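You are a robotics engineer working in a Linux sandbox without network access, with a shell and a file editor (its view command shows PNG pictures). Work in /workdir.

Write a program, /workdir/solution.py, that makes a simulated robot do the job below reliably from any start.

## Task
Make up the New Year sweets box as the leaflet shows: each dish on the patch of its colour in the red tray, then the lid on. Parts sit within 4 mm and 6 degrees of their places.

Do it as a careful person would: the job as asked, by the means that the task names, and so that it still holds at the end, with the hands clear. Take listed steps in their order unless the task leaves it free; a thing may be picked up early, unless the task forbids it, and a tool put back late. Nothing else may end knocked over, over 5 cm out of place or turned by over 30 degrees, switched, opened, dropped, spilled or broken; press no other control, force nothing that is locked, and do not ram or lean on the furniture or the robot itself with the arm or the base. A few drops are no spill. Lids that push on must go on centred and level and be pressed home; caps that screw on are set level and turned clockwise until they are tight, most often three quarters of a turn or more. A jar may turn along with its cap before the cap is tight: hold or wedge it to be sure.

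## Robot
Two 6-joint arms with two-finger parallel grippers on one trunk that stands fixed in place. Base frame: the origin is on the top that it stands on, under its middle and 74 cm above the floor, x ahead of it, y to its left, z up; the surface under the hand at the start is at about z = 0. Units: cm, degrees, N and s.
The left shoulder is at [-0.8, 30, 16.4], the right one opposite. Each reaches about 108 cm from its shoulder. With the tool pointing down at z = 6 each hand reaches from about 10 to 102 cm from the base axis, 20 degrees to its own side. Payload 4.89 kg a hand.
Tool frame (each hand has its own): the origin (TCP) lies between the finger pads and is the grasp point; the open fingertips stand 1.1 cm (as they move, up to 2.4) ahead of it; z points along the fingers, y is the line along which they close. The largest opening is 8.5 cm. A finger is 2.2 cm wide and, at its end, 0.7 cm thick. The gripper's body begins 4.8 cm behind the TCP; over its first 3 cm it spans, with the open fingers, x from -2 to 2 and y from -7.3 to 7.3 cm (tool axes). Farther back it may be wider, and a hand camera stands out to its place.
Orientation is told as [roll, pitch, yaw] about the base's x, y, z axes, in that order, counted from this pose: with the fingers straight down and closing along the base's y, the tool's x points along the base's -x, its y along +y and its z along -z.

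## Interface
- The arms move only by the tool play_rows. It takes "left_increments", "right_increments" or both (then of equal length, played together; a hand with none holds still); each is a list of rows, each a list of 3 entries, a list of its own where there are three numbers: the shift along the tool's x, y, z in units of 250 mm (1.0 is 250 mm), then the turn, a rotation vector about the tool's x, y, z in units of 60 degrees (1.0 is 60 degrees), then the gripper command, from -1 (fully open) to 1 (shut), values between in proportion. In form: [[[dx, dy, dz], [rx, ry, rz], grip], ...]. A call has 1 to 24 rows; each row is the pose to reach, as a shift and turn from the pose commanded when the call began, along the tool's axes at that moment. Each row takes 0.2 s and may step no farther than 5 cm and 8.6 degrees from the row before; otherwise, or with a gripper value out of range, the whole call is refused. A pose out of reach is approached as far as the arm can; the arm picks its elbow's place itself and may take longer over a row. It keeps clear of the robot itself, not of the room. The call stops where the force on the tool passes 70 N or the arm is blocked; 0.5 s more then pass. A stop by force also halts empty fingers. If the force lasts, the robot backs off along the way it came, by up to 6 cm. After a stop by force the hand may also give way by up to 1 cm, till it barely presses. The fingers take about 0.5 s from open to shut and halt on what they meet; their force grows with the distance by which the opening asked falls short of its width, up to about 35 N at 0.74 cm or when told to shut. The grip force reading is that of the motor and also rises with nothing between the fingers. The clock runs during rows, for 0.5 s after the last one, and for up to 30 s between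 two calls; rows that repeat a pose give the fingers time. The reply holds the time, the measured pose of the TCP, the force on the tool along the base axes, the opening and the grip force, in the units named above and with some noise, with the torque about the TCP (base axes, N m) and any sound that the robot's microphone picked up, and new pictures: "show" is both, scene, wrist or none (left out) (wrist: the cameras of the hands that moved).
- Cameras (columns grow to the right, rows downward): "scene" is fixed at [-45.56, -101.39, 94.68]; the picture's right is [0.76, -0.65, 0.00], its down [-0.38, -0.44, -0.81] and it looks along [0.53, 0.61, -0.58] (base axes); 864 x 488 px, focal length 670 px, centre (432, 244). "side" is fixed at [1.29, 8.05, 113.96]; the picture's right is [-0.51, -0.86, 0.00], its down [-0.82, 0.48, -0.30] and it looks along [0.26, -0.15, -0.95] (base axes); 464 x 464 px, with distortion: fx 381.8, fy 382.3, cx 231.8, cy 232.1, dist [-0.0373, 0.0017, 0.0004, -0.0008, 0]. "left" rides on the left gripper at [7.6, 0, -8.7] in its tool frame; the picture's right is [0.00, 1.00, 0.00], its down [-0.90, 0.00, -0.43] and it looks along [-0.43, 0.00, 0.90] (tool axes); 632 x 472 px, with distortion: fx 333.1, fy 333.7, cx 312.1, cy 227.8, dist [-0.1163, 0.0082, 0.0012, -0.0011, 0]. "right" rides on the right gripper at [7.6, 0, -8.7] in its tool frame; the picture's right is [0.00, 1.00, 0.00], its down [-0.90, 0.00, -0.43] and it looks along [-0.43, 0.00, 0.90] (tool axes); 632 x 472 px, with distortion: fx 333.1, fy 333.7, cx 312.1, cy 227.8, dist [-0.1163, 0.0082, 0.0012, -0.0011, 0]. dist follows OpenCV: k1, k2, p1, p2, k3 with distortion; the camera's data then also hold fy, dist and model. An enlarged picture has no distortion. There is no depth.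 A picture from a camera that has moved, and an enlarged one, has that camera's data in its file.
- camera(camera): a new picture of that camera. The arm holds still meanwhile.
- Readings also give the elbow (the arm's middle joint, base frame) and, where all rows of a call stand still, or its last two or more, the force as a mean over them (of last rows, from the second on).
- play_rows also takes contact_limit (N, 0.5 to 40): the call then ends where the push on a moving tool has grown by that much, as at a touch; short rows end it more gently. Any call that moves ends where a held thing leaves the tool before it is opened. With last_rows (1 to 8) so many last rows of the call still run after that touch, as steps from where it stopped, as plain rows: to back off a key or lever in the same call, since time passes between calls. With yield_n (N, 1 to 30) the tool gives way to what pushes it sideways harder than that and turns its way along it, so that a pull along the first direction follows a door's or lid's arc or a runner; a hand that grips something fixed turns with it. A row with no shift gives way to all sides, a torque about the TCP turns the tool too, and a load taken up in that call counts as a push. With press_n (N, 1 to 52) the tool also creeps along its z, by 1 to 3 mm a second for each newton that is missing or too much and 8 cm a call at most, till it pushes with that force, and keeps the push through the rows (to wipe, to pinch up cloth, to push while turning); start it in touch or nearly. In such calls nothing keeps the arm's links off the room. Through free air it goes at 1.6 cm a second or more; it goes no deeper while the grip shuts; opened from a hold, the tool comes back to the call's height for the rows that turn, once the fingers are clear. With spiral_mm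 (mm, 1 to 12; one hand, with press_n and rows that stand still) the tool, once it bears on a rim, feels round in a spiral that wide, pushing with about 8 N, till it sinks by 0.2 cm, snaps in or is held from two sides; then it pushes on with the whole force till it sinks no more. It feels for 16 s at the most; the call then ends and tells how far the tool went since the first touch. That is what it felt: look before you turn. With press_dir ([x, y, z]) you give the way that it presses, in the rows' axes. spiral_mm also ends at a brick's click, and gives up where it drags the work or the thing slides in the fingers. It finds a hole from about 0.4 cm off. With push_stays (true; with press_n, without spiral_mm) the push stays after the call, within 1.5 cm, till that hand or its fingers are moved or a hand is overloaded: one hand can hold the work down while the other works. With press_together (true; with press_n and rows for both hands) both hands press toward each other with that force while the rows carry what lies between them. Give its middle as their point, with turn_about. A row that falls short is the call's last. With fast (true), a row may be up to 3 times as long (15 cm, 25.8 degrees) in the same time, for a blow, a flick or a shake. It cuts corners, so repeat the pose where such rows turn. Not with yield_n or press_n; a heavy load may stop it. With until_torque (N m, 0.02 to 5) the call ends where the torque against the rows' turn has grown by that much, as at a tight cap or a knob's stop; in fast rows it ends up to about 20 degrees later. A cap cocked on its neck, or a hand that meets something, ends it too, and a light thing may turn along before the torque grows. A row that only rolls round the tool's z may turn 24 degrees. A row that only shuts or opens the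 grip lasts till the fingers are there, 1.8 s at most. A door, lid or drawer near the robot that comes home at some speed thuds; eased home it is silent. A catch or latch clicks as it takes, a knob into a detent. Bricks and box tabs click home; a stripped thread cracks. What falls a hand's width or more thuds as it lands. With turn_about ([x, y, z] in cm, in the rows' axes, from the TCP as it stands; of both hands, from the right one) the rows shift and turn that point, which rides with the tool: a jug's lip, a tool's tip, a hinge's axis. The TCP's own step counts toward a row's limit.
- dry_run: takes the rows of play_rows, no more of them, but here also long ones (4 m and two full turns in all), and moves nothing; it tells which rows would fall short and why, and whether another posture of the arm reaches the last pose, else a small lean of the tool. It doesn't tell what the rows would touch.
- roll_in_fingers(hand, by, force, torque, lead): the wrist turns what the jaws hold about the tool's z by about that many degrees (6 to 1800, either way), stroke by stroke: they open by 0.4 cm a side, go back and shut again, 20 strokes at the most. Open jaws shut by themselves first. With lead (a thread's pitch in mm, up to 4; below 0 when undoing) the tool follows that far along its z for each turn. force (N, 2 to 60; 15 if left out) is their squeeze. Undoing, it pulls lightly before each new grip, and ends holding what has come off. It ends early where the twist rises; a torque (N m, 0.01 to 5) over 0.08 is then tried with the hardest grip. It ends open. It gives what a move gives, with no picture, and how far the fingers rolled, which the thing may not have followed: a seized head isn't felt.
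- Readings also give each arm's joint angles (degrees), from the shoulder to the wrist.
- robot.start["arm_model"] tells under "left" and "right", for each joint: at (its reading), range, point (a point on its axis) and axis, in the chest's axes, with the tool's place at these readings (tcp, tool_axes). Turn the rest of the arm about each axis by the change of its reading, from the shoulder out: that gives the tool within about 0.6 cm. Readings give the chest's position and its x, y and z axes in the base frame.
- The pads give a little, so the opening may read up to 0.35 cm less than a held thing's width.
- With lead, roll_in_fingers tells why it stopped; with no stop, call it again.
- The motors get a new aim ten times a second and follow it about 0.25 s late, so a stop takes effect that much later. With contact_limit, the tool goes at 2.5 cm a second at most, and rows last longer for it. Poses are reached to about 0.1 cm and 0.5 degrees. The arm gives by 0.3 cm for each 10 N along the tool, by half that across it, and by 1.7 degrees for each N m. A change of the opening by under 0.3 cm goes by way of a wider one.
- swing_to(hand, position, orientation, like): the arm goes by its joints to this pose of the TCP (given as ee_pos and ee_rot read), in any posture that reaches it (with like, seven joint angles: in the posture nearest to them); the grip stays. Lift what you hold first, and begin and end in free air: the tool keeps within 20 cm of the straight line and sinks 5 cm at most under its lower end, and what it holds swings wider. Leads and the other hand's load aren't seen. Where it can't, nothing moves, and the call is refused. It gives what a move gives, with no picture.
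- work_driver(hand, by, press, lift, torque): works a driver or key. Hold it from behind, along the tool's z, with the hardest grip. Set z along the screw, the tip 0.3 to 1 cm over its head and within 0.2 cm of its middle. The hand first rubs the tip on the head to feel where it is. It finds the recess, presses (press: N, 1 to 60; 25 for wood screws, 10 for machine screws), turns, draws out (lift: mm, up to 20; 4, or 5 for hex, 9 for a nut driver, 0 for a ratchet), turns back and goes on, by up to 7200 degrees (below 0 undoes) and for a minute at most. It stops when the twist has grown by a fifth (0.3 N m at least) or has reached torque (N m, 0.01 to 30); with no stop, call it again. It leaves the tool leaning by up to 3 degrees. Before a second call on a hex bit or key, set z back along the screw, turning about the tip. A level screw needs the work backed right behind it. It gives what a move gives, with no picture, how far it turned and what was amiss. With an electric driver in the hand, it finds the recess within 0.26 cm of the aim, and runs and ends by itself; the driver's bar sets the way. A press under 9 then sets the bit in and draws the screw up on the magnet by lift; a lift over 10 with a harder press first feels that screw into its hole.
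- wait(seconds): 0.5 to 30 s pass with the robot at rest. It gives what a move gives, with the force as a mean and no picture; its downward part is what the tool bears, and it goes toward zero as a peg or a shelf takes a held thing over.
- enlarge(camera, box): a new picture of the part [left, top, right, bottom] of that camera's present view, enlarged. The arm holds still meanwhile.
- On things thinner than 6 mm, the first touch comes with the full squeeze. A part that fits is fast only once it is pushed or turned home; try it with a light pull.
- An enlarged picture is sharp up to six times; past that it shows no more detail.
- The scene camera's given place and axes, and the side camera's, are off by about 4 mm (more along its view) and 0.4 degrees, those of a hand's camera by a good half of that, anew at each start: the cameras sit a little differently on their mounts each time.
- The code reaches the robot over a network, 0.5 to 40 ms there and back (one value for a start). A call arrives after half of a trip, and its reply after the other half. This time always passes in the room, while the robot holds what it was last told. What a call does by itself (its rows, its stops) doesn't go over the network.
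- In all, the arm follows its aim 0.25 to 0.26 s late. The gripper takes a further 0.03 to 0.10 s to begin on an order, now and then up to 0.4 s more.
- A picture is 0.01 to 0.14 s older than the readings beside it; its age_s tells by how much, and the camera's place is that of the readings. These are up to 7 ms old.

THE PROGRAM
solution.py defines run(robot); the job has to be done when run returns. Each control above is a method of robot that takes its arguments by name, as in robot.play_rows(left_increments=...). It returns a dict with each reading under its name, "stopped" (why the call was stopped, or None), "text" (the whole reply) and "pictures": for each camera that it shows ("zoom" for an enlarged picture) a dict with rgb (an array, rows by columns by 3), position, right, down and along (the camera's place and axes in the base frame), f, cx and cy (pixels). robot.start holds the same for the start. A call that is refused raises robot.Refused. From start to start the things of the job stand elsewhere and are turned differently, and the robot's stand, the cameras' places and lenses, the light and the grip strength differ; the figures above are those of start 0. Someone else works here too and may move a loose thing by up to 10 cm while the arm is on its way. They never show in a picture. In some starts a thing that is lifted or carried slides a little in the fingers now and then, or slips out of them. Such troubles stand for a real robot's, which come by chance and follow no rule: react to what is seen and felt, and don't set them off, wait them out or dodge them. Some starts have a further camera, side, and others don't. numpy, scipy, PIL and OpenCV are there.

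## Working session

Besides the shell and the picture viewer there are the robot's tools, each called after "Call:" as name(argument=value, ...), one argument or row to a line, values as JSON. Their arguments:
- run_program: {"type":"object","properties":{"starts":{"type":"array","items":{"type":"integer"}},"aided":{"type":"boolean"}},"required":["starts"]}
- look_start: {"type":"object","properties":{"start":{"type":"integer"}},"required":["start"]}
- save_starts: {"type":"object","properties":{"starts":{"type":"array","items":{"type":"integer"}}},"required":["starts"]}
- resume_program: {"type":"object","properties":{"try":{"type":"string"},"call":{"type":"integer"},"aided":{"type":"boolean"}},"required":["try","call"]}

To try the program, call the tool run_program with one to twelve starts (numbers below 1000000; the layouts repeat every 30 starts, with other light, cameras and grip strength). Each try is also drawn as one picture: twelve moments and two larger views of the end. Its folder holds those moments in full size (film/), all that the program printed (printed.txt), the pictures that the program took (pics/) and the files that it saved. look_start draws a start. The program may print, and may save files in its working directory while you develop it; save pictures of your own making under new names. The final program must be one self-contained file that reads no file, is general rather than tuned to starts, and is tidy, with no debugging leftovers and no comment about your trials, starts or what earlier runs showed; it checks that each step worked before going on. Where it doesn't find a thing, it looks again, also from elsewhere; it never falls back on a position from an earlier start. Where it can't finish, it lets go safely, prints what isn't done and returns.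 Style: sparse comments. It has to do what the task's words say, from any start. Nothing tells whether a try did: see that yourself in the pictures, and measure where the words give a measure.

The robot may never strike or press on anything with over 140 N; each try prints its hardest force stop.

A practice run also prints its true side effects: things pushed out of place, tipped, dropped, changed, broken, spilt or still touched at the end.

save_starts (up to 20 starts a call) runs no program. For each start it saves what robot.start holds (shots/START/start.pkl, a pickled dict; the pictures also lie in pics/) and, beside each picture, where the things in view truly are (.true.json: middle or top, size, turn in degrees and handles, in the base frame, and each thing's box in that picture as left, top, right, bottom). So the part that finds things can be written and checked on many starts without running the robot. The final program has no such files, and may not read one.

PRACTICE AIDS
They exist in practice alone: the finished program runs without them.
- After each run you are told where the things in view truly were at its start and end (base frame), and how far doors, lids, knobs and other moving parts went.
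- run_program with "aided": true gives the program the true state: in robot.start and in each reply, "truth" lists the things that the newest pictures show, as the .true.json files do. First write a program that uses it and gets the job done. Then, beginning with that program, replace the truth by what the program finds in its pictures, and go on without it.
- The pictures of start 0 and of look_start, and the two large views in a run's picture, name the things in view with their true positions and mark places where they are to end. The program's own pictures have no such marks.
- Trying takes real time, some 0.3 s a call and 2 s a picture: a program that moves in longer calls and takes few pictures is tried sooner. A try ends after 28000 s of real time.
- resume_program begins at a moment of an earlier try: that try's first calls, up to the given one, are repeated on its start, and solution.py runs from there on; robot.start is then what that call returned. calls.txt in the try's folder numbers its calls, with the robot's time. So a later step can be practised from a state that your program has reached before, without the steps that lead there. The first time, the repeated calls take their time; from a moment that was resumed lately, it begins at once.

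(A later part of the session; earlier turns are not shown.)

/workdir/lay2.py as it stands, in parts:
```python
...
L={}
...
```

View /workdir/pics/v.png

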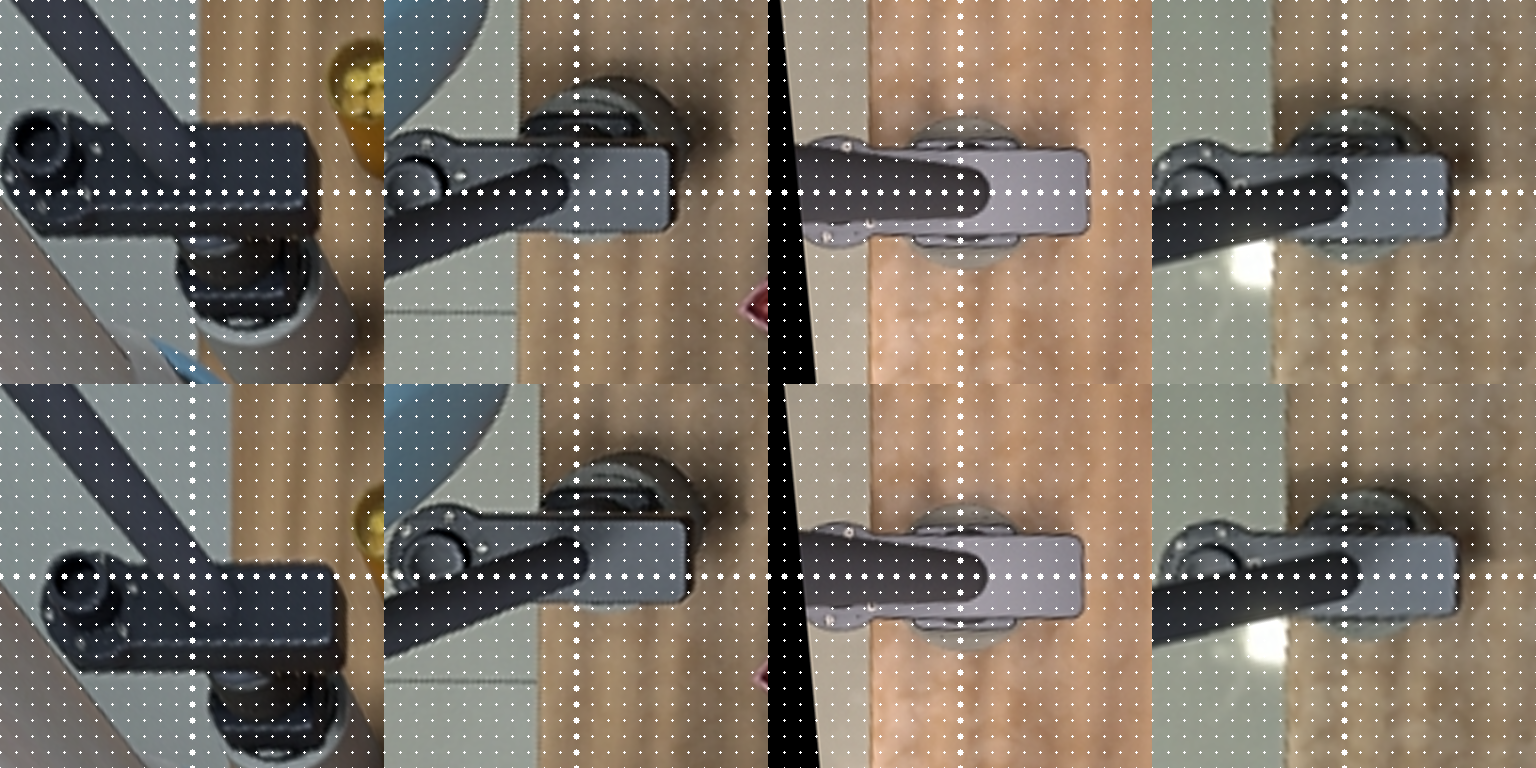

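```bash
cd /workdir && ls && cat mk.sh && cat src/1_common.py
```

```text
base.py
base2.py
e1.py
e2.py
e3.py
e4.py
e5.py
kin.py
lay.py
lay2.py
m1.py
m2.py
m3.py
m4.py
m5.py
m6.py
mk.sh
mont.py
pics
runs
shots
solution.py
src
start0
ut.py
#!/bin/bash
cd /workdir; cat src/1_common.py src/2_vision.py src/3_motion.py src/4_job.py "$@" > solution.py; python3 -m py_compile solution.py
"""Makes up the New Year sweets box: five petal dishes, the centre dish, the lid.

Lengths are in cm. Poses are 4x4 matrices in the base frame; a part's frame has its
origin in its underside, and a petal's x axis points away from the tray's centre.
"""
import itertools

import cv2
import numpy as np
from scipy.optimize import least_squares
from scipy.spatial.transform import Rotation

PETALS = ("purple", "yellow", "pink", "blue", "green")
ORDER = PETALS + ("centre", "lid")

DISH_H, RIM_W, CENTRE_R = 3.8, 0.27, 2.9
PETAL_IN, PETAL_MID, PETAL_OUT, PETAL_INSET = 3.47, 6.0, 8.8, 0.3
HALF_CELL = np.radians(36)
TRAY_R, FLOOR_Z, WALL_Z = 10.3, 0.6, 2.2
LID_R, LID_H, KNOB_R, KNOB_Z = 9.8, 4.4, 1.35, 7.2
CARD_W, CARD_D, CARD_H, CARD_SLOPE = 42.0, 19.3, 26.5, 0.5

DOWN = np.diag([-1.0, 1.0, -1.0, 1.0])


class Failed(Exception):
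    """A step did not work out; it may be tried anew."""


def shift(x=0.0, y=0.0, z=0.0):
    T = np.eye(4)
    T[:3, 3] = x, y, z
    return T


def turn(axes, degrees):
    T = np.eye(4)
    T[:3, :3] = Rotation.from_euler(axes, degrees, degrees=True).as_matrix()
    return T


def twist(v):
    """Pose from a shift and a rotation vector in degrees."""
    T = shift(*v[:3])
    T[:3, :3] = cv2.Rodrigues(np.radians(v[3:]))[0]
    return T


def apply(T, points):
    return np.asarray(points, float) @ T[:3, :3].T + T[:3, 3]


def wrap(degrees):
    return (degrees + 180) % 360 - 180


def yaw_of(T):
    return np.degrees(np.arctan2(T[1, 0], T[0, 0]))


def tilt_of(T):
    return np.degrees(np.arccos(min(1.0, abs(T[2, 2]))))


def apart(A, B):
    """Distance and angle between two poses."""
    angle = Rotation.from_matrix(A[:3, :3].T @ B[:3, :3]).magnitude()
    return np.linalg.norm(A[:3, 3] - B[:3, 3]), np.degrees(angle)


def at_height(T, z):
    return shift(z=z - T[2, 3]) @ T


def circle(radius, z, count):
    """Points and outward normals."""
    a = np.arange(count) * 2 * np.pi / count
    normals = np.stack([np.cos(a), np.sin(a), 0 * a], 1)
    return radius * normals + [0, 0, z], normals


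def sector(inner, outer, inset, z, step, trim=0.0):
    """Points and outward normals round a fifth of a ring, its sides moved in by inset."""
    points, normals = [], []
    for radius, sign in ((inner, -1), (outer, 1)):
        half = HALF_CELL - np.arcsin(inset / radius) - trim / radius
        a = np.linspace(-half, half, int(2 * half * radius / step) + 2)
        out = np.stack([np.cos(a), np.sin(a), 0 * a], 1)
        points.append(radius * out)
        normals.append(sign * out)
    for sign in (-1, 1):
        along = np.array([np.cos(HALF_CELL), sign * np.sin(HALF_CELL), 0])
        out = np.array([-np.sin(HALF_CELL), sign * np.cos(HALF_CELL), 0])
        r = np.linspace(inner + trim, outer - trim, int((outer - inner) / step) + 2)
        points.append(r[:, None] * along - inset * out)
        normals.append(np.tile(out, (len(r), 1)))
    return np.vstack(points) + [0, 0, z], np.vstack(normals)


def outline(name, z, step=0.4, inward=0.0, trim=0.0):
    """Points and outward normals round a part, in its own frame."""
    if name in PETALS:
        points, normals = sector(PETAL_IN + inward, PETAL_OUT - inward,
                                 PETAL_INSET + inward, z, step, trim)
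        return points - [PETAL_MID, 0, 0], normals
    radius = (CENTRE_R if name == "centre" else LID_R) - inward
    return circle(radius, z, int(2 * np.pi * radius / step))
```

```bash
cd /workdir && cat src/3_motion.py && cat ut.py && cat lay2.py
```

```text
# ---------------------------------------------------------------- clearance

UPPER_ARM, FOREARM, SIDE_OFFSET, WRIST_LINK, WRIST_TO_TCP = 42.5, 39.2, 13.4, 10.0, 24.2
FULL_GAP = 8.5


def tip_reach(gap):
    """How far the fingertips stand ahead of the TCP."""
    return float(np.interp(gap, [0, 2.5, 4.2, 5.6, 6.8, 8.5], [2.37, 2.4, 2.25, 1.97, 1.66, 1.08]))


def hand_balls(gap):
    """Balls (x, y, z, radius) that cover the hand and its camera, in the tool frame."""
    y, tip = gap / 2, tip_reach(gap)
    finger = np.array([(-0.6, y + 0.35, tip - 0.45, 0.5), (0.6, y + 0.35, tip - 0.45, 0.5),
                       (0, y + 0.5, tip - 2.1, 1.15), (0, y + 1.0, tip - 4.0, 1.5),
                       (0, 3.3 + gap / 4, -5.8, 2.0)])
    body = [(0, 0, -7.5, 3.2), (0, 0, -11, 4), (0, 0, -15, 4), (0, 0, -19.5, 4.3),
            (7.6, 0, -9.6, 2.4), (5, 0, -13, 2)]
    return np.vstack([finger, finger * [1, -1, 1, 1], body])


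def part_balls(name, pose):
    heights = (0.3, 2.0, 3.5)
    points = np.vstack([outline(name, z, step=1.5, inward=0.3)[0] for z in heights])
    return np.c_[apply(pose, points), np.full(len(points), 0.3)]


def to_segment(points, a, b):
    d = b - a
    t = np.clip(((points - a) * d).sum(-1) / (d * d).sum(-1), 0, 1)
    return np.linalg.norm(points - a - t[..., None] * d, axis=-1)


def to_solid(*outside):
    """Distance to a body, from the distances to its faces."""
    outside = np.array(outside)
    return np.linalg.norm(np.maximum(outside, 0), axis=0) + np.minimum(outside.max(0), 0)


def to_thing(name, pose, points):
    x, y, z = np.moveaxis(apply(np.linalg.inv(pose), points), -1, 0)
    r = np.hypot(x, y)
    if name in PETALS:
        x = x + PETAL_MID
        r = np.hypot(x, y)
        side = np.abs(y) * np.cos(HALF_CELL) - x * np.sin(HALF_CELL) + PETAL_INSET
        return to_solid(np.maximum(PETAL_IN - r, side), r - PETAL_OUT, z - DISH_H)
    if name == "centre":
        return to_solid(r - CENTRE_R, z - DISH_H)
    if name == "lid":
        return np.minimum(to_solid(r - LID_R, z - LID_H), to_solid(r - 3.0, z - KNOB_Z))
    if name == "tray":
        return to_solid(r - TRAY_R, z - WALL_Z)
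    face = (CARD_SLOPE * z - x) / np.hypot(1, CARD_SLOPE)
    return to_solid(np.abs(y) - CARD_W / 2, np.maximum(face, z - CARD_H), x - CARD_D) - 1.0


def to_mast(points):
    """Distance to the camera mast that stands on the base frame's origin."""
    x, y, z = np.moveaxis(points, -1, 0)
    plate = to_solid(np.abs(x + 1.7) - 9.5, np.abs(y) - 3.0, np.abs(z - 9.5) - 1.7)
    foot = to_solid(np.hypot(x, y) - 4.8, z - 8.0)
    pole = to_segment(points, np.array([0, 0, 10.0]), np.array([-20, 0, 90.0])) - 4.5
    return np.minimum.reduce([plate, foot, pole]) - 0.5


class Links:
    """Where an arm's links are, elbow up, for a stack of tool poses."""

    def __init__(self, arm, poses):
        shoulder, axis = arm.shoulder, poses[:, :3, 2]
        self.wrist = poses[:, :3, 3] - WRIST_TO_TCP * axis
        v = self.wrist - shoulder
        radius = np.maximum(np.hypot(v[:, 0], v[:, 1]), SIDE_OFFSET)
        heading = np.arctan2(v[:, 1], v[:, 0]) + arm.side * np.arcsin(SIDE_OFFSET / radius)
        ahead = np.stack([np.cos(heading), np.sin(heading), 0 * heading], 1)
        inward = arm.side * np.cross(ahead, [0, 0, 1])
        link = arm.side * np.cross(inward, axis)
        link /= np.linalg.norm(link, axis=1, keepdims=True)
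        v = v - WRIST_LINK * link
        along = (v * ahead).sum(1)
        self.span = np.hypot(along, v[:, 2])
        bend = (UPPER_ARM ** 2 + self.span ** 2 - FOREARM ** 2) / (2 * UPPER_ARM * self.span)
        rise = (np.arctan2(v[:, 2], along) + np.arccos(np.clip(bend, -1, 1)))[:, None]
        elbow = shoulder + UPPER_ARM * (np.cos(rise) * ahead + np.sin(rise) * [0, 0, 1])
        knee = self.wrist - WRIST_LINK * link
        self.forearm = elbow, knee - SIDE_OFFSET * inward
        self.housing = shoulder + 0 * inward, shoulder + 15.8 * inward
        self.upper_arm = shoulder + 13.8 * inward, elbow + 13.8 * inward
        self.balls = np.stack([self.wrist, knee, knee - 7 * inward, self.forearm[1],
                               (elbow + 3 * self.forearm[1]) / 4, elbow], 1)
        self.heading = np.degrees(heading)
        front = -poses[:, :3, 0]
        self.spin = np.degrees(np.arctan2((np.cross(front, link) * axis).sum(1), (front * link).sum(1)))


# ---------------------------------------------------------------- arms

class Arm:
    def __init__(self, robot, readings, name):
        self.robot, self.readings, self.name = robot, readings, name
        self.side = 1 if name == "left" else -1
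        first_joint = robot.start["arm_model"][name]["point"][0]
        self.shoulder = np.add(readings["chest position"], first_joint)
        self.opening = FULL_GAP
        self.mount = np.zeros(6)
        self.calibrated = False
        self.other = None
        self.holds = None
        self.held_at = None

    @property
    def pose(self):
        position, angles = self.readings[self.name + "_ee_pos"], self.readings[self.name + "_ee_rot"]
        return shift(*position) @ turn("xyz", angles) @ DOWN

    @property
    def gap(self):
        return self.readings[self.name + "_finger_gap"]

    def look(self):
        picture = self.robot.camera(camera=self.name)["pictures"][self.name]
        return View(picture, self.pose, self.gap, self.mount)

    def rows(self, poses):
        back = np.linalg.inv(self.pose)
        grip = 1 - 2 * self.opening / FULL_GAP
        steps = [back @ T for T in poses]
        rows = [[(T[:3, 3] / 25).tolist(),
                 (Rotation.from_matrix(T[:3, :3]).as_rotvec(degrees=True) / 60).tolist(), grip]
                for T in steps]
        return {self.name + "_increments": rows}

    def play(self, poses, **options):
        """Runs the poses; tells why the call stopped, if it did."""
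        reply = self.robot.play_rows(**self.rows(poses), **options)
        self.readings.update(reply)
        return reply["stopped"]

    def grip(self, opening):
        self.opening = opening
        self.play([self.pose] * 2)

    def between(self, start, goal, fractions):
        """Poses on the straight way, turning the way that the last joint allows."""
        fractions = np.asarray(fractions, float)
        ends = np.array([start, goal])
        axes = np.cross([0, 0, -1], ends[:, :3, 2])
        sines = np.maximum(np.linalg.norm(axes, axis=1, keepdims=True), 1e-9)
        leans = axes / sines * np.arcsin(np.minimum(sines, 1))
        upright = Rotation.from_rotvec(-leans).as_matrix() @ ends[:, :3, :3]
        yaws = np.degrees(np.arctan2(-upright[:, 1, 0], -upright[:, 0, 0]))
        links = Links(self, ends)
        rough = links.heading + links.spin
        yaws = rough + wrap(yaws - rough)

        def mix(pair):
            return pair[0] + np.multiply.outer(fractions, pair[1] - pair[0])

        rotations = Rotation.from_rotvec(mix(leans)) * Rotation.from_euler("z", mix(yaws), degrees=True)
        poses = np.tile(np.eye(4), (len(fractions), 1, 1))
        poses[:, :3, :3] = rotations.as_matrix() @ DOWN[:3, :3]
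        poses[:, :3, 3] = mix(ends[:, :3, 3])
        return poses

    def effort(self, start, goal):
        """Length of a leg, in rows at a calm pace."""
        poses = self.between(start, goal, np.linspace(0, 1, 4))
        angle = sum(apart(a, b)[1] for a, b in zip(poses, poses[1:]))
        return max(apart(start, goal)[0] / 2.8, angle / 5.0)

    def sample(self, stops, density):
        legs = [self.between(a, b, np.linspace(0, 1, 2 + int(density * self.effort(a, b)))[1:])
                for a, b in zip(stops, stops[1:])]
        return np.concatenate(legs)

    def glide(self, goal, least=3, **options):
        """Goes straight to the goal, easing in and out; tells why it stopped, if it did."""
        start = self.pose
        effort = self.effort(start, goal)
        calls = int(effort / 23) + 1
        t = np.linspace(0, 1, max(least, int(effort / calls) + 1) + 1)[1:]
        for call in range(calls):
            poses = self.between(start, goal, (call + t * t * (3 - 2 * t)) / calls)
            stopped = self.play(poses, **options)
            if stopped:
                return stopped
            if apart(self.pose, poses[-1])[0] > 0.8:
                return "out of reach"
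        return None

    def move(self, goal, least=3, **options):
        stopped = self.glide(goal, least, **options)
        if stopped:
            raise Failed(f"the {self.name} arm stopped: {stopped}")

    def reaches(self, stops):
        poses = self.sample([self.pose] + list(stops), 0.2)
        if len(poses) > 24:
            poses = poses[np.linspace(0, len(poses) - 1, 24).round().astype(int)]
        try:
            return "fall short" not in self.robot.dry_run(**self.rows(poses))["text"]
        except self.robot.Refused:
            return False

    def clearance(self, poses, things, gap=None, load=None):
        """Room to spare at each pose, towards the things, the robot and the joints' ends."""
        poses = np.asarray(poses)
        links = Links(self, poses)
        hand = hand_balls(self.gap if gap is None else gap)
        balls = hand if load is None else np.vstack([hand, load])
        points = np.einsum("nij,kj->nki", poses[:, :3, :3], balls[:, :3]) + poses[:, None, :3, 3]
        own = [to_segment(points, self.shoulder * [1, 1, 0], self.shoulder + [0, 0, 2]) - 7.6,
               to_segment(points, *(end[:, None] for end in links.housing)) - 6.4,
               to_segment(points, *(end[:, None] for end in links.upper_arm)) - 6.4]
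        own = np.min(own, axis=0) - balls[:, 3] - np.where(np.arange(len(balls)) < len(hand), 2.4, 0.3)

        points = np.concatenate([points, links.balls], 1)
        radii = np.r_[balls[:, 3], np.full(links.balls.shape[1], 5.8)]
        parked = Links(self.other, self.other.pose[None])
        hanging = parked.wrist, self.other.pose[None, :3, 3]
        room = [to_mast(points)] + [to_thing(name, pose, points) for name, pose in things.items()]
        room += [to_segment(points, a[0], b[0]) - 8.5
                 for a, b in (parked.housing, parked.upper_arm, parked.forearm, hanging)]
        room = np.min(room, axis=0) - radii
        joints = [(links.span - 15.8) * 0.7, 80.5 - links.span, (171 - np.abs(links.spin)) / 4]
        return np.min([own.min(1), room.min(1)] + joints, axis=0)

    def routes(self, goal, things, level, load=None):
        """Clear ways to the goal, the short and low ones first: up, across, down."""
        start = self.pose
        ends = self.clearance([start, goal], things, load=load)
        need = min(0.6, ends.min() - 0.15)
        spots = [np.array([x, y]) for x in (16, 24, 32, 40) for y in range(-48, 49, 8)]
        spots.sort(key=lambda p: np.linalg.norm(p - start[:2, 3]) + np.linalg.norm(p - goal[:2, 3]))
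        for z in (level, level + 4, level + 12, 36):
            first, last = at_height(start, max(z, start[2, 3])), at_height(goal, max(z, goal[2, 3]))
            turns = self.between(first, last, [0.5, 0, 1])
            vias = [[shift(*(p - T[:2, 3])) @ T] for p in spots[:20] for T in turns]
            for via in [[]] + vias:
                stops = [start, first] + via + [last, goal]
                if via and self.clearance(via, things, load=load)[0] < need:
                    continue
                if self.clearance(self.sample(stops, 1.5), things, load=load).min() >= need:
                    yield [b for a, b in zip(stops, stops[1:]) if max(apart(a, b)) > 0.05]

    def travel(self, goal, things, level=12.0, load=None, then=()):
        """Goes to the goal if it and the poses after it are in reach; tells whether it went."""
        for stops in itertools.islice(self.routes(goal, things, level, load), 4):
            if self.reaches((stops or [goal]) + list(then)):
                for stop in stops:
                    self.move(stop)
                return True
        return False
import numpy as np, cv2, pickle
def load(f): return pickle.load(open(f,'rb'))
def proj(c,P):
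    P=np.asarray(P,float); d=P-c['position']
    z=d@c['along']; x=d@c['right']/z; y=d@c['down']/z
    if c.get('dist') is not None:
        k1,k2,p1,p2,k3=c['dist']; r=x*x+y*y; s=1+r*(k1+r*(k2+r*k3))
        x,y=x*s+2*p1*x*y+p2*(r+2*x*x), y*s+p1*(r+2*y*y)+2*p2*x*y
    return np.stack([c['f']*x+c['cx'],c.get('fy',c['f'])*y+c['cy']],-1)
def rect(c,cen,z,yaw=0,half=12,ppc=40,grid=True):
    n=int(2*half*ppc); u=(np.arange(n)-n/2)/ppc
    X,Y=np.meshgrid(u,-u); a=np.radians(yaw)
    P=np.stack([cen[0]+X*np.cos(a)-Y*np.sin(a),cen[1]+X*np.sin(a)+Y*np.cos(a),X*0+z],-1)
    m=proj(c,P).astype(np.float32)
    im=cv2.remap(c['rgb'][:,:,::-1].copy(),m[...,0],m[...,1],cv2.INTER_CUBIC)
    if grid:
        for i in range(-int(half),int(half)+1):
            for j in range(-int(half),int(half)+1):
                cv2.circle(im,(int(n/2+i*ppc),int(n/2+j*ppc)),3 if i==0 or j==0 else 1,(255,255,255),-1)
    return im
import pickle,json,glob,numpy as np
L={}
for s in range(30):
    th={}
    for f in glob.glob(f'shots/{s}/pics/*.true.json'):
        for t in json.load(open(f))['things']: th[t['name']]=t
    L[s]=th
if __name__=='__main__':
  for s,th in L.items():
    for n,t in th.items():
        if 'dish' not in n: continue
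        p=np.array(t['centre'][:2]); sg=np.sign(p[1])
        v=p-[6,42*sg]; d=np.linalg.norm(v); far=np.linalg.norm(p-[6,-42*sg])
        psi=((t['yaw']-np.degrees(np.arctan2(v[1],v[0])))*sg+90)%180-90
        if d<23.5 or np.linalg.norm(p)<16: print(s,n[:6],p,t['yaw'],'near %.1f far %.1f psi %.0f mast %.1f'%(d,far,psi,np.linalg.norm(p)))
  gaps=[]
  for s,th in L.items():
    ds=[(n,np.array(t['centre'][:2])) for n,t in th.items() if 'dish' in n]
    gaps.append(min((round(float(np.linalg.norm(a[1]-b[1])),1),s,a[0][:5],b[0][:5]) for i,a in enumerate(ds) for b in ds[:i]))
  print(sorted(gaps)[:8])
```

```bash
cd /workdir && cat base2.py && python3 lay2.py && python3 -c "
from lay2 import L
import json
for s in (0,3): 
    for n,t in L[s].items(): print(s,json.dumps(t))
"; ls shots/0 shots/0/pics; cat shots/0/pics/000_left.json
```

```text
import numpy as np, cv2, pickle
from scipy.spatial.transform import Rotation as Rot
R0=np.diag([-1.,1,-1])
def rot(r,p,y): return Rot.from_euler('xyz',[r,p,y],degrees=True).as_matrix()@R0
class A:
    def __init__(s,robot,h):
        s.robot=robot; s.h=h; s.r=dict(robot.start); s.g=-1; s.p,s.R=s.pose()
    def pose(s): return np.array(s.r[s.h+'_ee_pos'],float), rot(*s.r[s.h+'_ee_rot'])
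    def go(s,p,R=None,n=None,ease=True,**kw):
        R=s.R if R is None else R
        p=np.array(p,float); v=Rot.from_matrix(s.R.T@R).as_rotvec(degrees=True)
        n=n or int(min(24,max(4,np.linalg.norm(p-s.p)/2.5+1,np.linalg.norm(v)/5+1)))
        t=np.arange(1,n+1)/n
        if ease: t=t*t*(3-2*t)
        if 'press_n' in kw: kw['press_dir']=list(s.R.T@[0,0,-1.])
        r=s.robot.play_rows(**{s.h+'_increments':[[list(s.R.T@(p-s.p)*k/25),list(v*k/60),s.g] for k in t]},**kw); s.r.update(r)
        q,Q=s.pose()
        print(s.h[0],np.round(p,2),'err',np.round(q-p,2),s.r[s.h+'_contact_force'],s.r[s.h+'_finger_gap'],(r['stopped'] or '')[:70],[l for l in r['text'].split('\n') if ':' not in l or 'sound' in l or 'press' in l][:3])
        s.p,s.R=(q,R) if r['stopped'] or 'press_n' in kw else (p,R)
    def grip(s,gap):
        s.g=1-gap/4.25
        s.r.update(s.robot.play_rows(**{s.h+'_increments':[[[0,0,0],[0,0,0],s.g]]*2})); print('gap',s.r[s.h+'_finger_gap'])
    def pic(s,name,box=None):
        r=s.robot.enlarge(camera=s.h,box=box) if box else s.robot.camera(camera=s.h)
        p=r['pictures']['zoom' if box else s.h]; s.r.update(r)
        cv2.imwrite(name+'.png',p['rgb'][:,:,::-1])
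        pickle.dump((p,{k:v for k,v in s.r.items() if k not in('pictures',)},r.get('truth')),open(name+'.pkl','wb'))
    def true(s,n):
        t=[t for t in s.r['truth'] if n in t['name']][0]; print('   ',t['name'],t['centre'],t['yaw'],t['tilt']); return t
0 yellow [22.3 25.6] -102.0 near 23.1 far 69.5 psi -57 mast 34.0
0 blue p [ 20.6 -30.6] -98.0 near 18.5 far 74.1 psi -44 mast 36.9
0 purple [11.8  6.2] -99.0 near 36.3 far 48.5 psi -18 mast 13.3
1 yellow [11.2 26.7] -122.0 near 16.2 far 68.9 psi -51 mast 29.0
1 blue p [ 25.1 -40.4] 104.0 near 19.2 far 84.6 psi 81 mast 47.6
2 yellow [20.  34.6] -70.0 near 15.8 far 77.9 psi -42 mast 40.0
2 blue p [ 23.7 -27.9] -95.0 near 22.6 far 72.1 psi -46 mast 36.6
2 round  [ 7.6 13.5] 74.0 near 28.5 far 55.5 psi -19 mast 15.5
3 yellow [22.7 32.5] -99.0 near 19.2 far 76.3 psi -69 mast 39.6
3 blue p [ 19.4 -27.6] -101.0 near 19.7 far 70.9 psi -32 mast 33.7
4 pink p [ 10.  -21.8] -11.0 near 20.6 far 63.9 psi 90 mast 24.0
4 purple [17.5 26.7] -49.0 near 19.1 far 69.7 psi 4 mast 31.9
5 yellow [21.1 37.3] 130.0 near 15.8 far 80.7 psi -33 mast 42.9
5 blue p [ 18.6 -28.8] 55.0 near 18.2 far 71.9 psi -9 mast 34.3
6 pink p [11.2  1.8] -37.0 near 40.5 far 44.1 psi 46 mast 11.3
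6 yellow [23.7 49.1] -156.0 near 19.1 far 92.8 psi 2 mast 54.5
6 purple [18.  29.5] -4.0 near 17.3 far 72.5 psi 42 mast 34.6
7 yellow [23.1 27.4] -23.0 near 22.5 far 71.5 psi 17 mast 35.8
7 blue p [ 23.6 -33.3] 103.0 near 19.6 far 77.3 psi -77 mast 40.8
7 purple [21.2 47.2] 71.0 near 16.1 far 90.5 psi 52 mast 51.7
8 pink p [ 12.5 -25.1] -16.0 near 18.1 far 67.4 psi 85 mast 28.0
8 blue p [ 19.9 -42.9] -172.0 near 13.9 far 86.0 psi -12 mast 47.3
9 blue p [ 21.8 -35.2] 129.0 near 17.2 far 78.8 psi 74 mast 41.4
10 purple [13.6 29.1] -150.0 near 15.0 far 71.5 psi 89 mast 32.1
11 blue p [ 15.  -28.7] -56.0 near 16.1 far 71.3 psi -68 mast 32.4
11 purple [ 6.2 24.8] -173.0 near 17.2 far 66.8 psi -84 mast 25.6
12 blue p [ 12.1 -24.5] 112.0 near 18.5 far 66.8 psi -41 mast 27.3
13 yellow [19.9 35.7] 3.0 near 15.3 far 78.9 psi 27 mast 40.9
13 blue p [ 22.2 -33.6] -110.0 near 18.2 far 77.3 psi -43 mast 40.3
14 blue p [ 20.6 -30.6] 80.0 near 18.5 far 74.1 psi -42 mast 36.9
14 purple [ 7.7 21.5] 153.0 near 20.6 far 63.5 psi 58 mast 22.8
15 pink p [12.6 -3.8] -163.0 near 38.8 far 46.3 psi 63 mast 13.2
15 yellow [28.5 45.5] -124.0 near 22.8 far 90.3 psi 47 mast 53.7
15 blue p [ 20.3 -27. ] 43.0 near 20.7 far 70.5 psi 3 mast 33.8
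16 yellow [ 8.1 22.5] -21.0 near 19.6 far 64.5 psi 63 mast 23.9
16 blue p [ 21.8 -28.4] 164.0 near 20.8 far 72.2 psi 57 mast 35.8
17 yellow [24.6 51.4] 65.0 near 20.8 far 95.2 psi 38 mast 57.0
17 blue p [ 16.9 -21.9] 144.0 near 22.9 far 64.8 psi -82 mast 27.7
18 pink p [ 12.1 -10.4] -72.0 near 32.2 far 52.8 psi -29 mast 16.0
18 yellow [21.6 35.7] 91.0 near 16.8 far 79.3 psi -67 mast 41.7
18 blue p [ 17.  -22.9] 16.0 near 22.0 far 65.8 psi 44 mast 28.5
18 purple [16.7 21.5] -115.0 near 23.1 far 64.4 psi -53 mast 27.2
19 pink p [ -0.4 -13.4] 86.0 near 29.3 far 55.8 psi 17 mast 13.4
19 yellow [22.6 45.3] -139.0 near 16.9 far 88.9 psi 30 mast 50.6
19 blue p [ 15.1 -21. ] 94.0 near 22.9 far 63.7 psi -27 mast 25.9
19 purple [ 2.4 19.9] -157.0 near 22.4 far 62.0 psi -58 mast 20.0
19 round  [18.7 27.6] 132.0 near 19.2 far 70.7 psi 1 mast 33.3
21 yellow [22.7 38.3] 113.0 near 17.1 far 82.0 psi -55 mast 44.5
21 blue p [ 19.4 -34.6] -156.0 near 15.3 far 77.8 psi 5 mast 39.7
22 yellow [26.9 43.1] 34.0 near 20.9 far 87.6 psi 31 mast 50.8
22 blue p [ 23.6 -43.4] 178.0 near 17.7 far 87.2 psi -3 mast 49.4
23 blue p [ 14.2 -27.5] -122.0 near 16.7 far 70.0 psi 3 mast 30.9
24 pink p [10.9 -8.5] 9.0 near 33.9 far 50.7 psi 73 mast 13.8
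24 blue p [ 11.3 -26.7] -128.0 near 16.2 far 68.9 psi 19 mast 29.0
24 purple [11.8  8.8] -158.0 near 33.7 far 51.1 psi -78 mast 14.7
25 yellow [23. 47.] -8.0 near 17.7 far 90.6 psi -24 mast 52.3
25 blue p [ 11.5 -27.9] 12.0 near 15.1 far 70.1 psi 57 mast 30.2
25 purple [22.8 30.7] -58.0 near 20.2 far 74.6 psi -24 mast 38.2
26 yellow [ 9. 25.] -24.0 near 17.3 far 67.1 psi 56 mast 26.6
26 blue p [ 22.1 -37.1] 22.0 near 16.8 far 80.7 psi -5 mast 43.2
27 blue p [ 20.4 -36.3] -12.0 near 15.5 far 79.6 psi 34 mast 41.6
27 round  [20.9 34. ] -114.0 near 16.9 far 77.4 psi -86 mast 39.9
28 blue p [ 18.2 -27.4] 147.0 near 19.0 far 70.5 psi 83 mast 32.9
28 purple [27.3 37.1] 53.0 near 21.9 far 81.9 psi 66 mast 46.1
29 yellow [23.6 42.8] 62.0 near 17.6 far 86.6 psi 59 mast 48.9
29 blue p [ 18.3 -29.4] -160.0 near 17.6 far 72.5 psi 26 mast 34.6
[(9.8, 3, 'purpl', 'yello'), (10.7, 27, 'round', 'purpl'), (10.9, 2, 'purpl', 'green'), (11.0, 14, 'round', 'yello'), (11.2, 26, 'round', 'green'), (11.4, 15, 'round', 'yello'), (12.1, 12, 'round', 'green'), (12.5, 5, 'blue ', 'pink ')]
0 {"name": "pink petal dish", "centre": [13.9, -16.7, 1.9], "size": [5.9, 9.9, 3.8], "yaw": -17.0, "tilt": 0, "foot_top_z": [0.0, 3.8]}
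0 {"name": "yellow petal dish", "centre": [22.3, 25.6, 1.9], "size": [5.9, 9.9, 3.8], "yaw": -102.0, "tilt": 0, "foot_top_z": [0.0, 3.8]}
0 {"name": "green petal dish", "centre": [36.3, 9.9, 1.9], "size": [5.9, 9.9, 3.8], "yaw": 163.0, "tilt": 0, "foot_top_z": [0.0, 3.8], "box": [336, -2, 439, 76]}
0 {"name": "blue petal dish", "centre": [20.6, -30.6, 1.9], "size": [5.9, 9.9, 3.8], "yaw": -98.0, "tilt": 0, "foot_top_z": [0.0, 3.8]}
0 {"name": "purple petal dish", "centre": [11.8, 6.2, 1.9], "size": [5.9, 9.9, 3.8], "yaw": -99.0, "tilt": 0, "foot_top_z": [0.0, 3.8]}
0 {"name": "round centre dish", "centre": [43.2, 25.6, 1.9], "size": [5.8, 5.8, 3.8], "yaw": 164.0, "tilt": 0, "foot_top_z": [0.0, 3.8], "box": [482, 84, 552, 146]}
0 {"name": "gift tray lid", "centre": [37.4, -35.1, 3.6], "size": [19.6, 19.6, 7.2], "yaw": 0.0, "tilt": 0, "foot_top_z": [0.0, 7.2], "box": [-47, -36, 79, 165]}
0 {"name": "leaflet", "centre": [62.4, -8.0, 13.3], "size": [42.0, 19.3, 26.5], "yaw": -90.0, "tilt": 0, "foot_top_z": [0.0, 26.5], "box": [-48, 191, 450, 496]}
0 {"name": "round gift tray", "centre": [32.0, -8.0, 1.1], "size": [20.6, 20.6, 2.2], "yaw": -90.0, "tilt": 0, "foot_top_z": [0.0, 2.2], "box": [91, -63, 303, 106]}
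0 {"name": "matcha biscuit pack", "centre": [45.4, -85.7, 1.1], "size": [7.6, 5.8, 2.1], "yaw": -99.0, "tilt": 0, "foot_top_z": [0.0, 2.1]}
3 {"name": "pink petal dish", "centre": [26.8, -16.4, 1.9], "size": [5.9, 9.9, 3.8], "yaw": -170.0, "tilt": 0, "foot_top_z": [0.0, 3.8]}
3 {"name": "yellow petal dish", "centre": [22.7, 32.5, 1.9], "size": [5.9, 9.9, 3.8], "yaw": -99.0, "tilt": 0, "foot_top_z": [0.0, 3.8]}
3 {"name": "green petal dish", "centre": [41.7, 22.6, 1.9], "size": [5.9, 9.9, 3.8], "yaw": 83.0, "tilt": 0, "foot_top_z": [0.0, 3.8], "box": [218, -63, 301, 26]}
3 {"name": "blue petal dish", "centre": [19.4, -27.6, 1.9], "size": [5.9, 9.9, 3.8], "yaw": -101.0, "tilt": 0, "foot_top_z": [0.0, 3.8]}
3 {"name": "purple petal dish", "centre": [24.3, 22.8, 1.9], "size": [5.9, 9.9, 3.8], "yaw": -101.0, "tilt": 0, "foot_top_z": [0.0, 3.8]}
3 {"name": "round centre dish", "centre": [56.1, 30.9, 1.9], "size": [5.8, 5.8, 3.8], "yaw": -161.0, "tilt": 0, "foot_top_z": [0.0, 3.8], "box": [328, 98, 397, 168]}
3 {"name": "gift tray lid", "centre": [42.5, -24.0, 3.6], "size": [19.6, 19.6, 7.2], "yaw": -90.0, "tilt": 0, "foot_top_z": [0.0, 7.2]}
3 {"name": "leaflet", "centre": [62.4, 2.0, 13.3], "size": [42.0, 19.3, 26.5], "yaw": -90.0, "tilt": 0, "foot_top_z": [0.0, 26.5], "box": [-42, 93, 285, 511]}
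3 {"name": "round gift tray", "centre": [32.0, 2.0, 1.1], "size": [20.6, 20.6, 2.2], "yaw": -90.0, "tilt": 0, "foot_top_z": [0.0, 2.2], "box": [-15, -48, 111, 9]}
shots/0:
pics
start.pkl

shots/0/pics:
000_left.json
000_left.png
000_left.true.json
000_right.json
000_right.png
000_right.true.json
000_scene.json
000_scene.png
000_scene.true.json
000_side.json
000_side.png
000_side.true.json
{"position": [39.83, 3.06, 38.4], "right": [-0.0011, 1.0, -0.0003], "down": [0.9023, 0.0011, 0.4309], "along": [0.4309, 0.0002, -0.9023], "f": 333.1, "cx": 312.1, "cy": 227.8, "fy": 333.7, "dist": [-0.1163, 0.0082, 0.0012, -0.0011, 0], "model": "radial", "age_s": 0.09}
```

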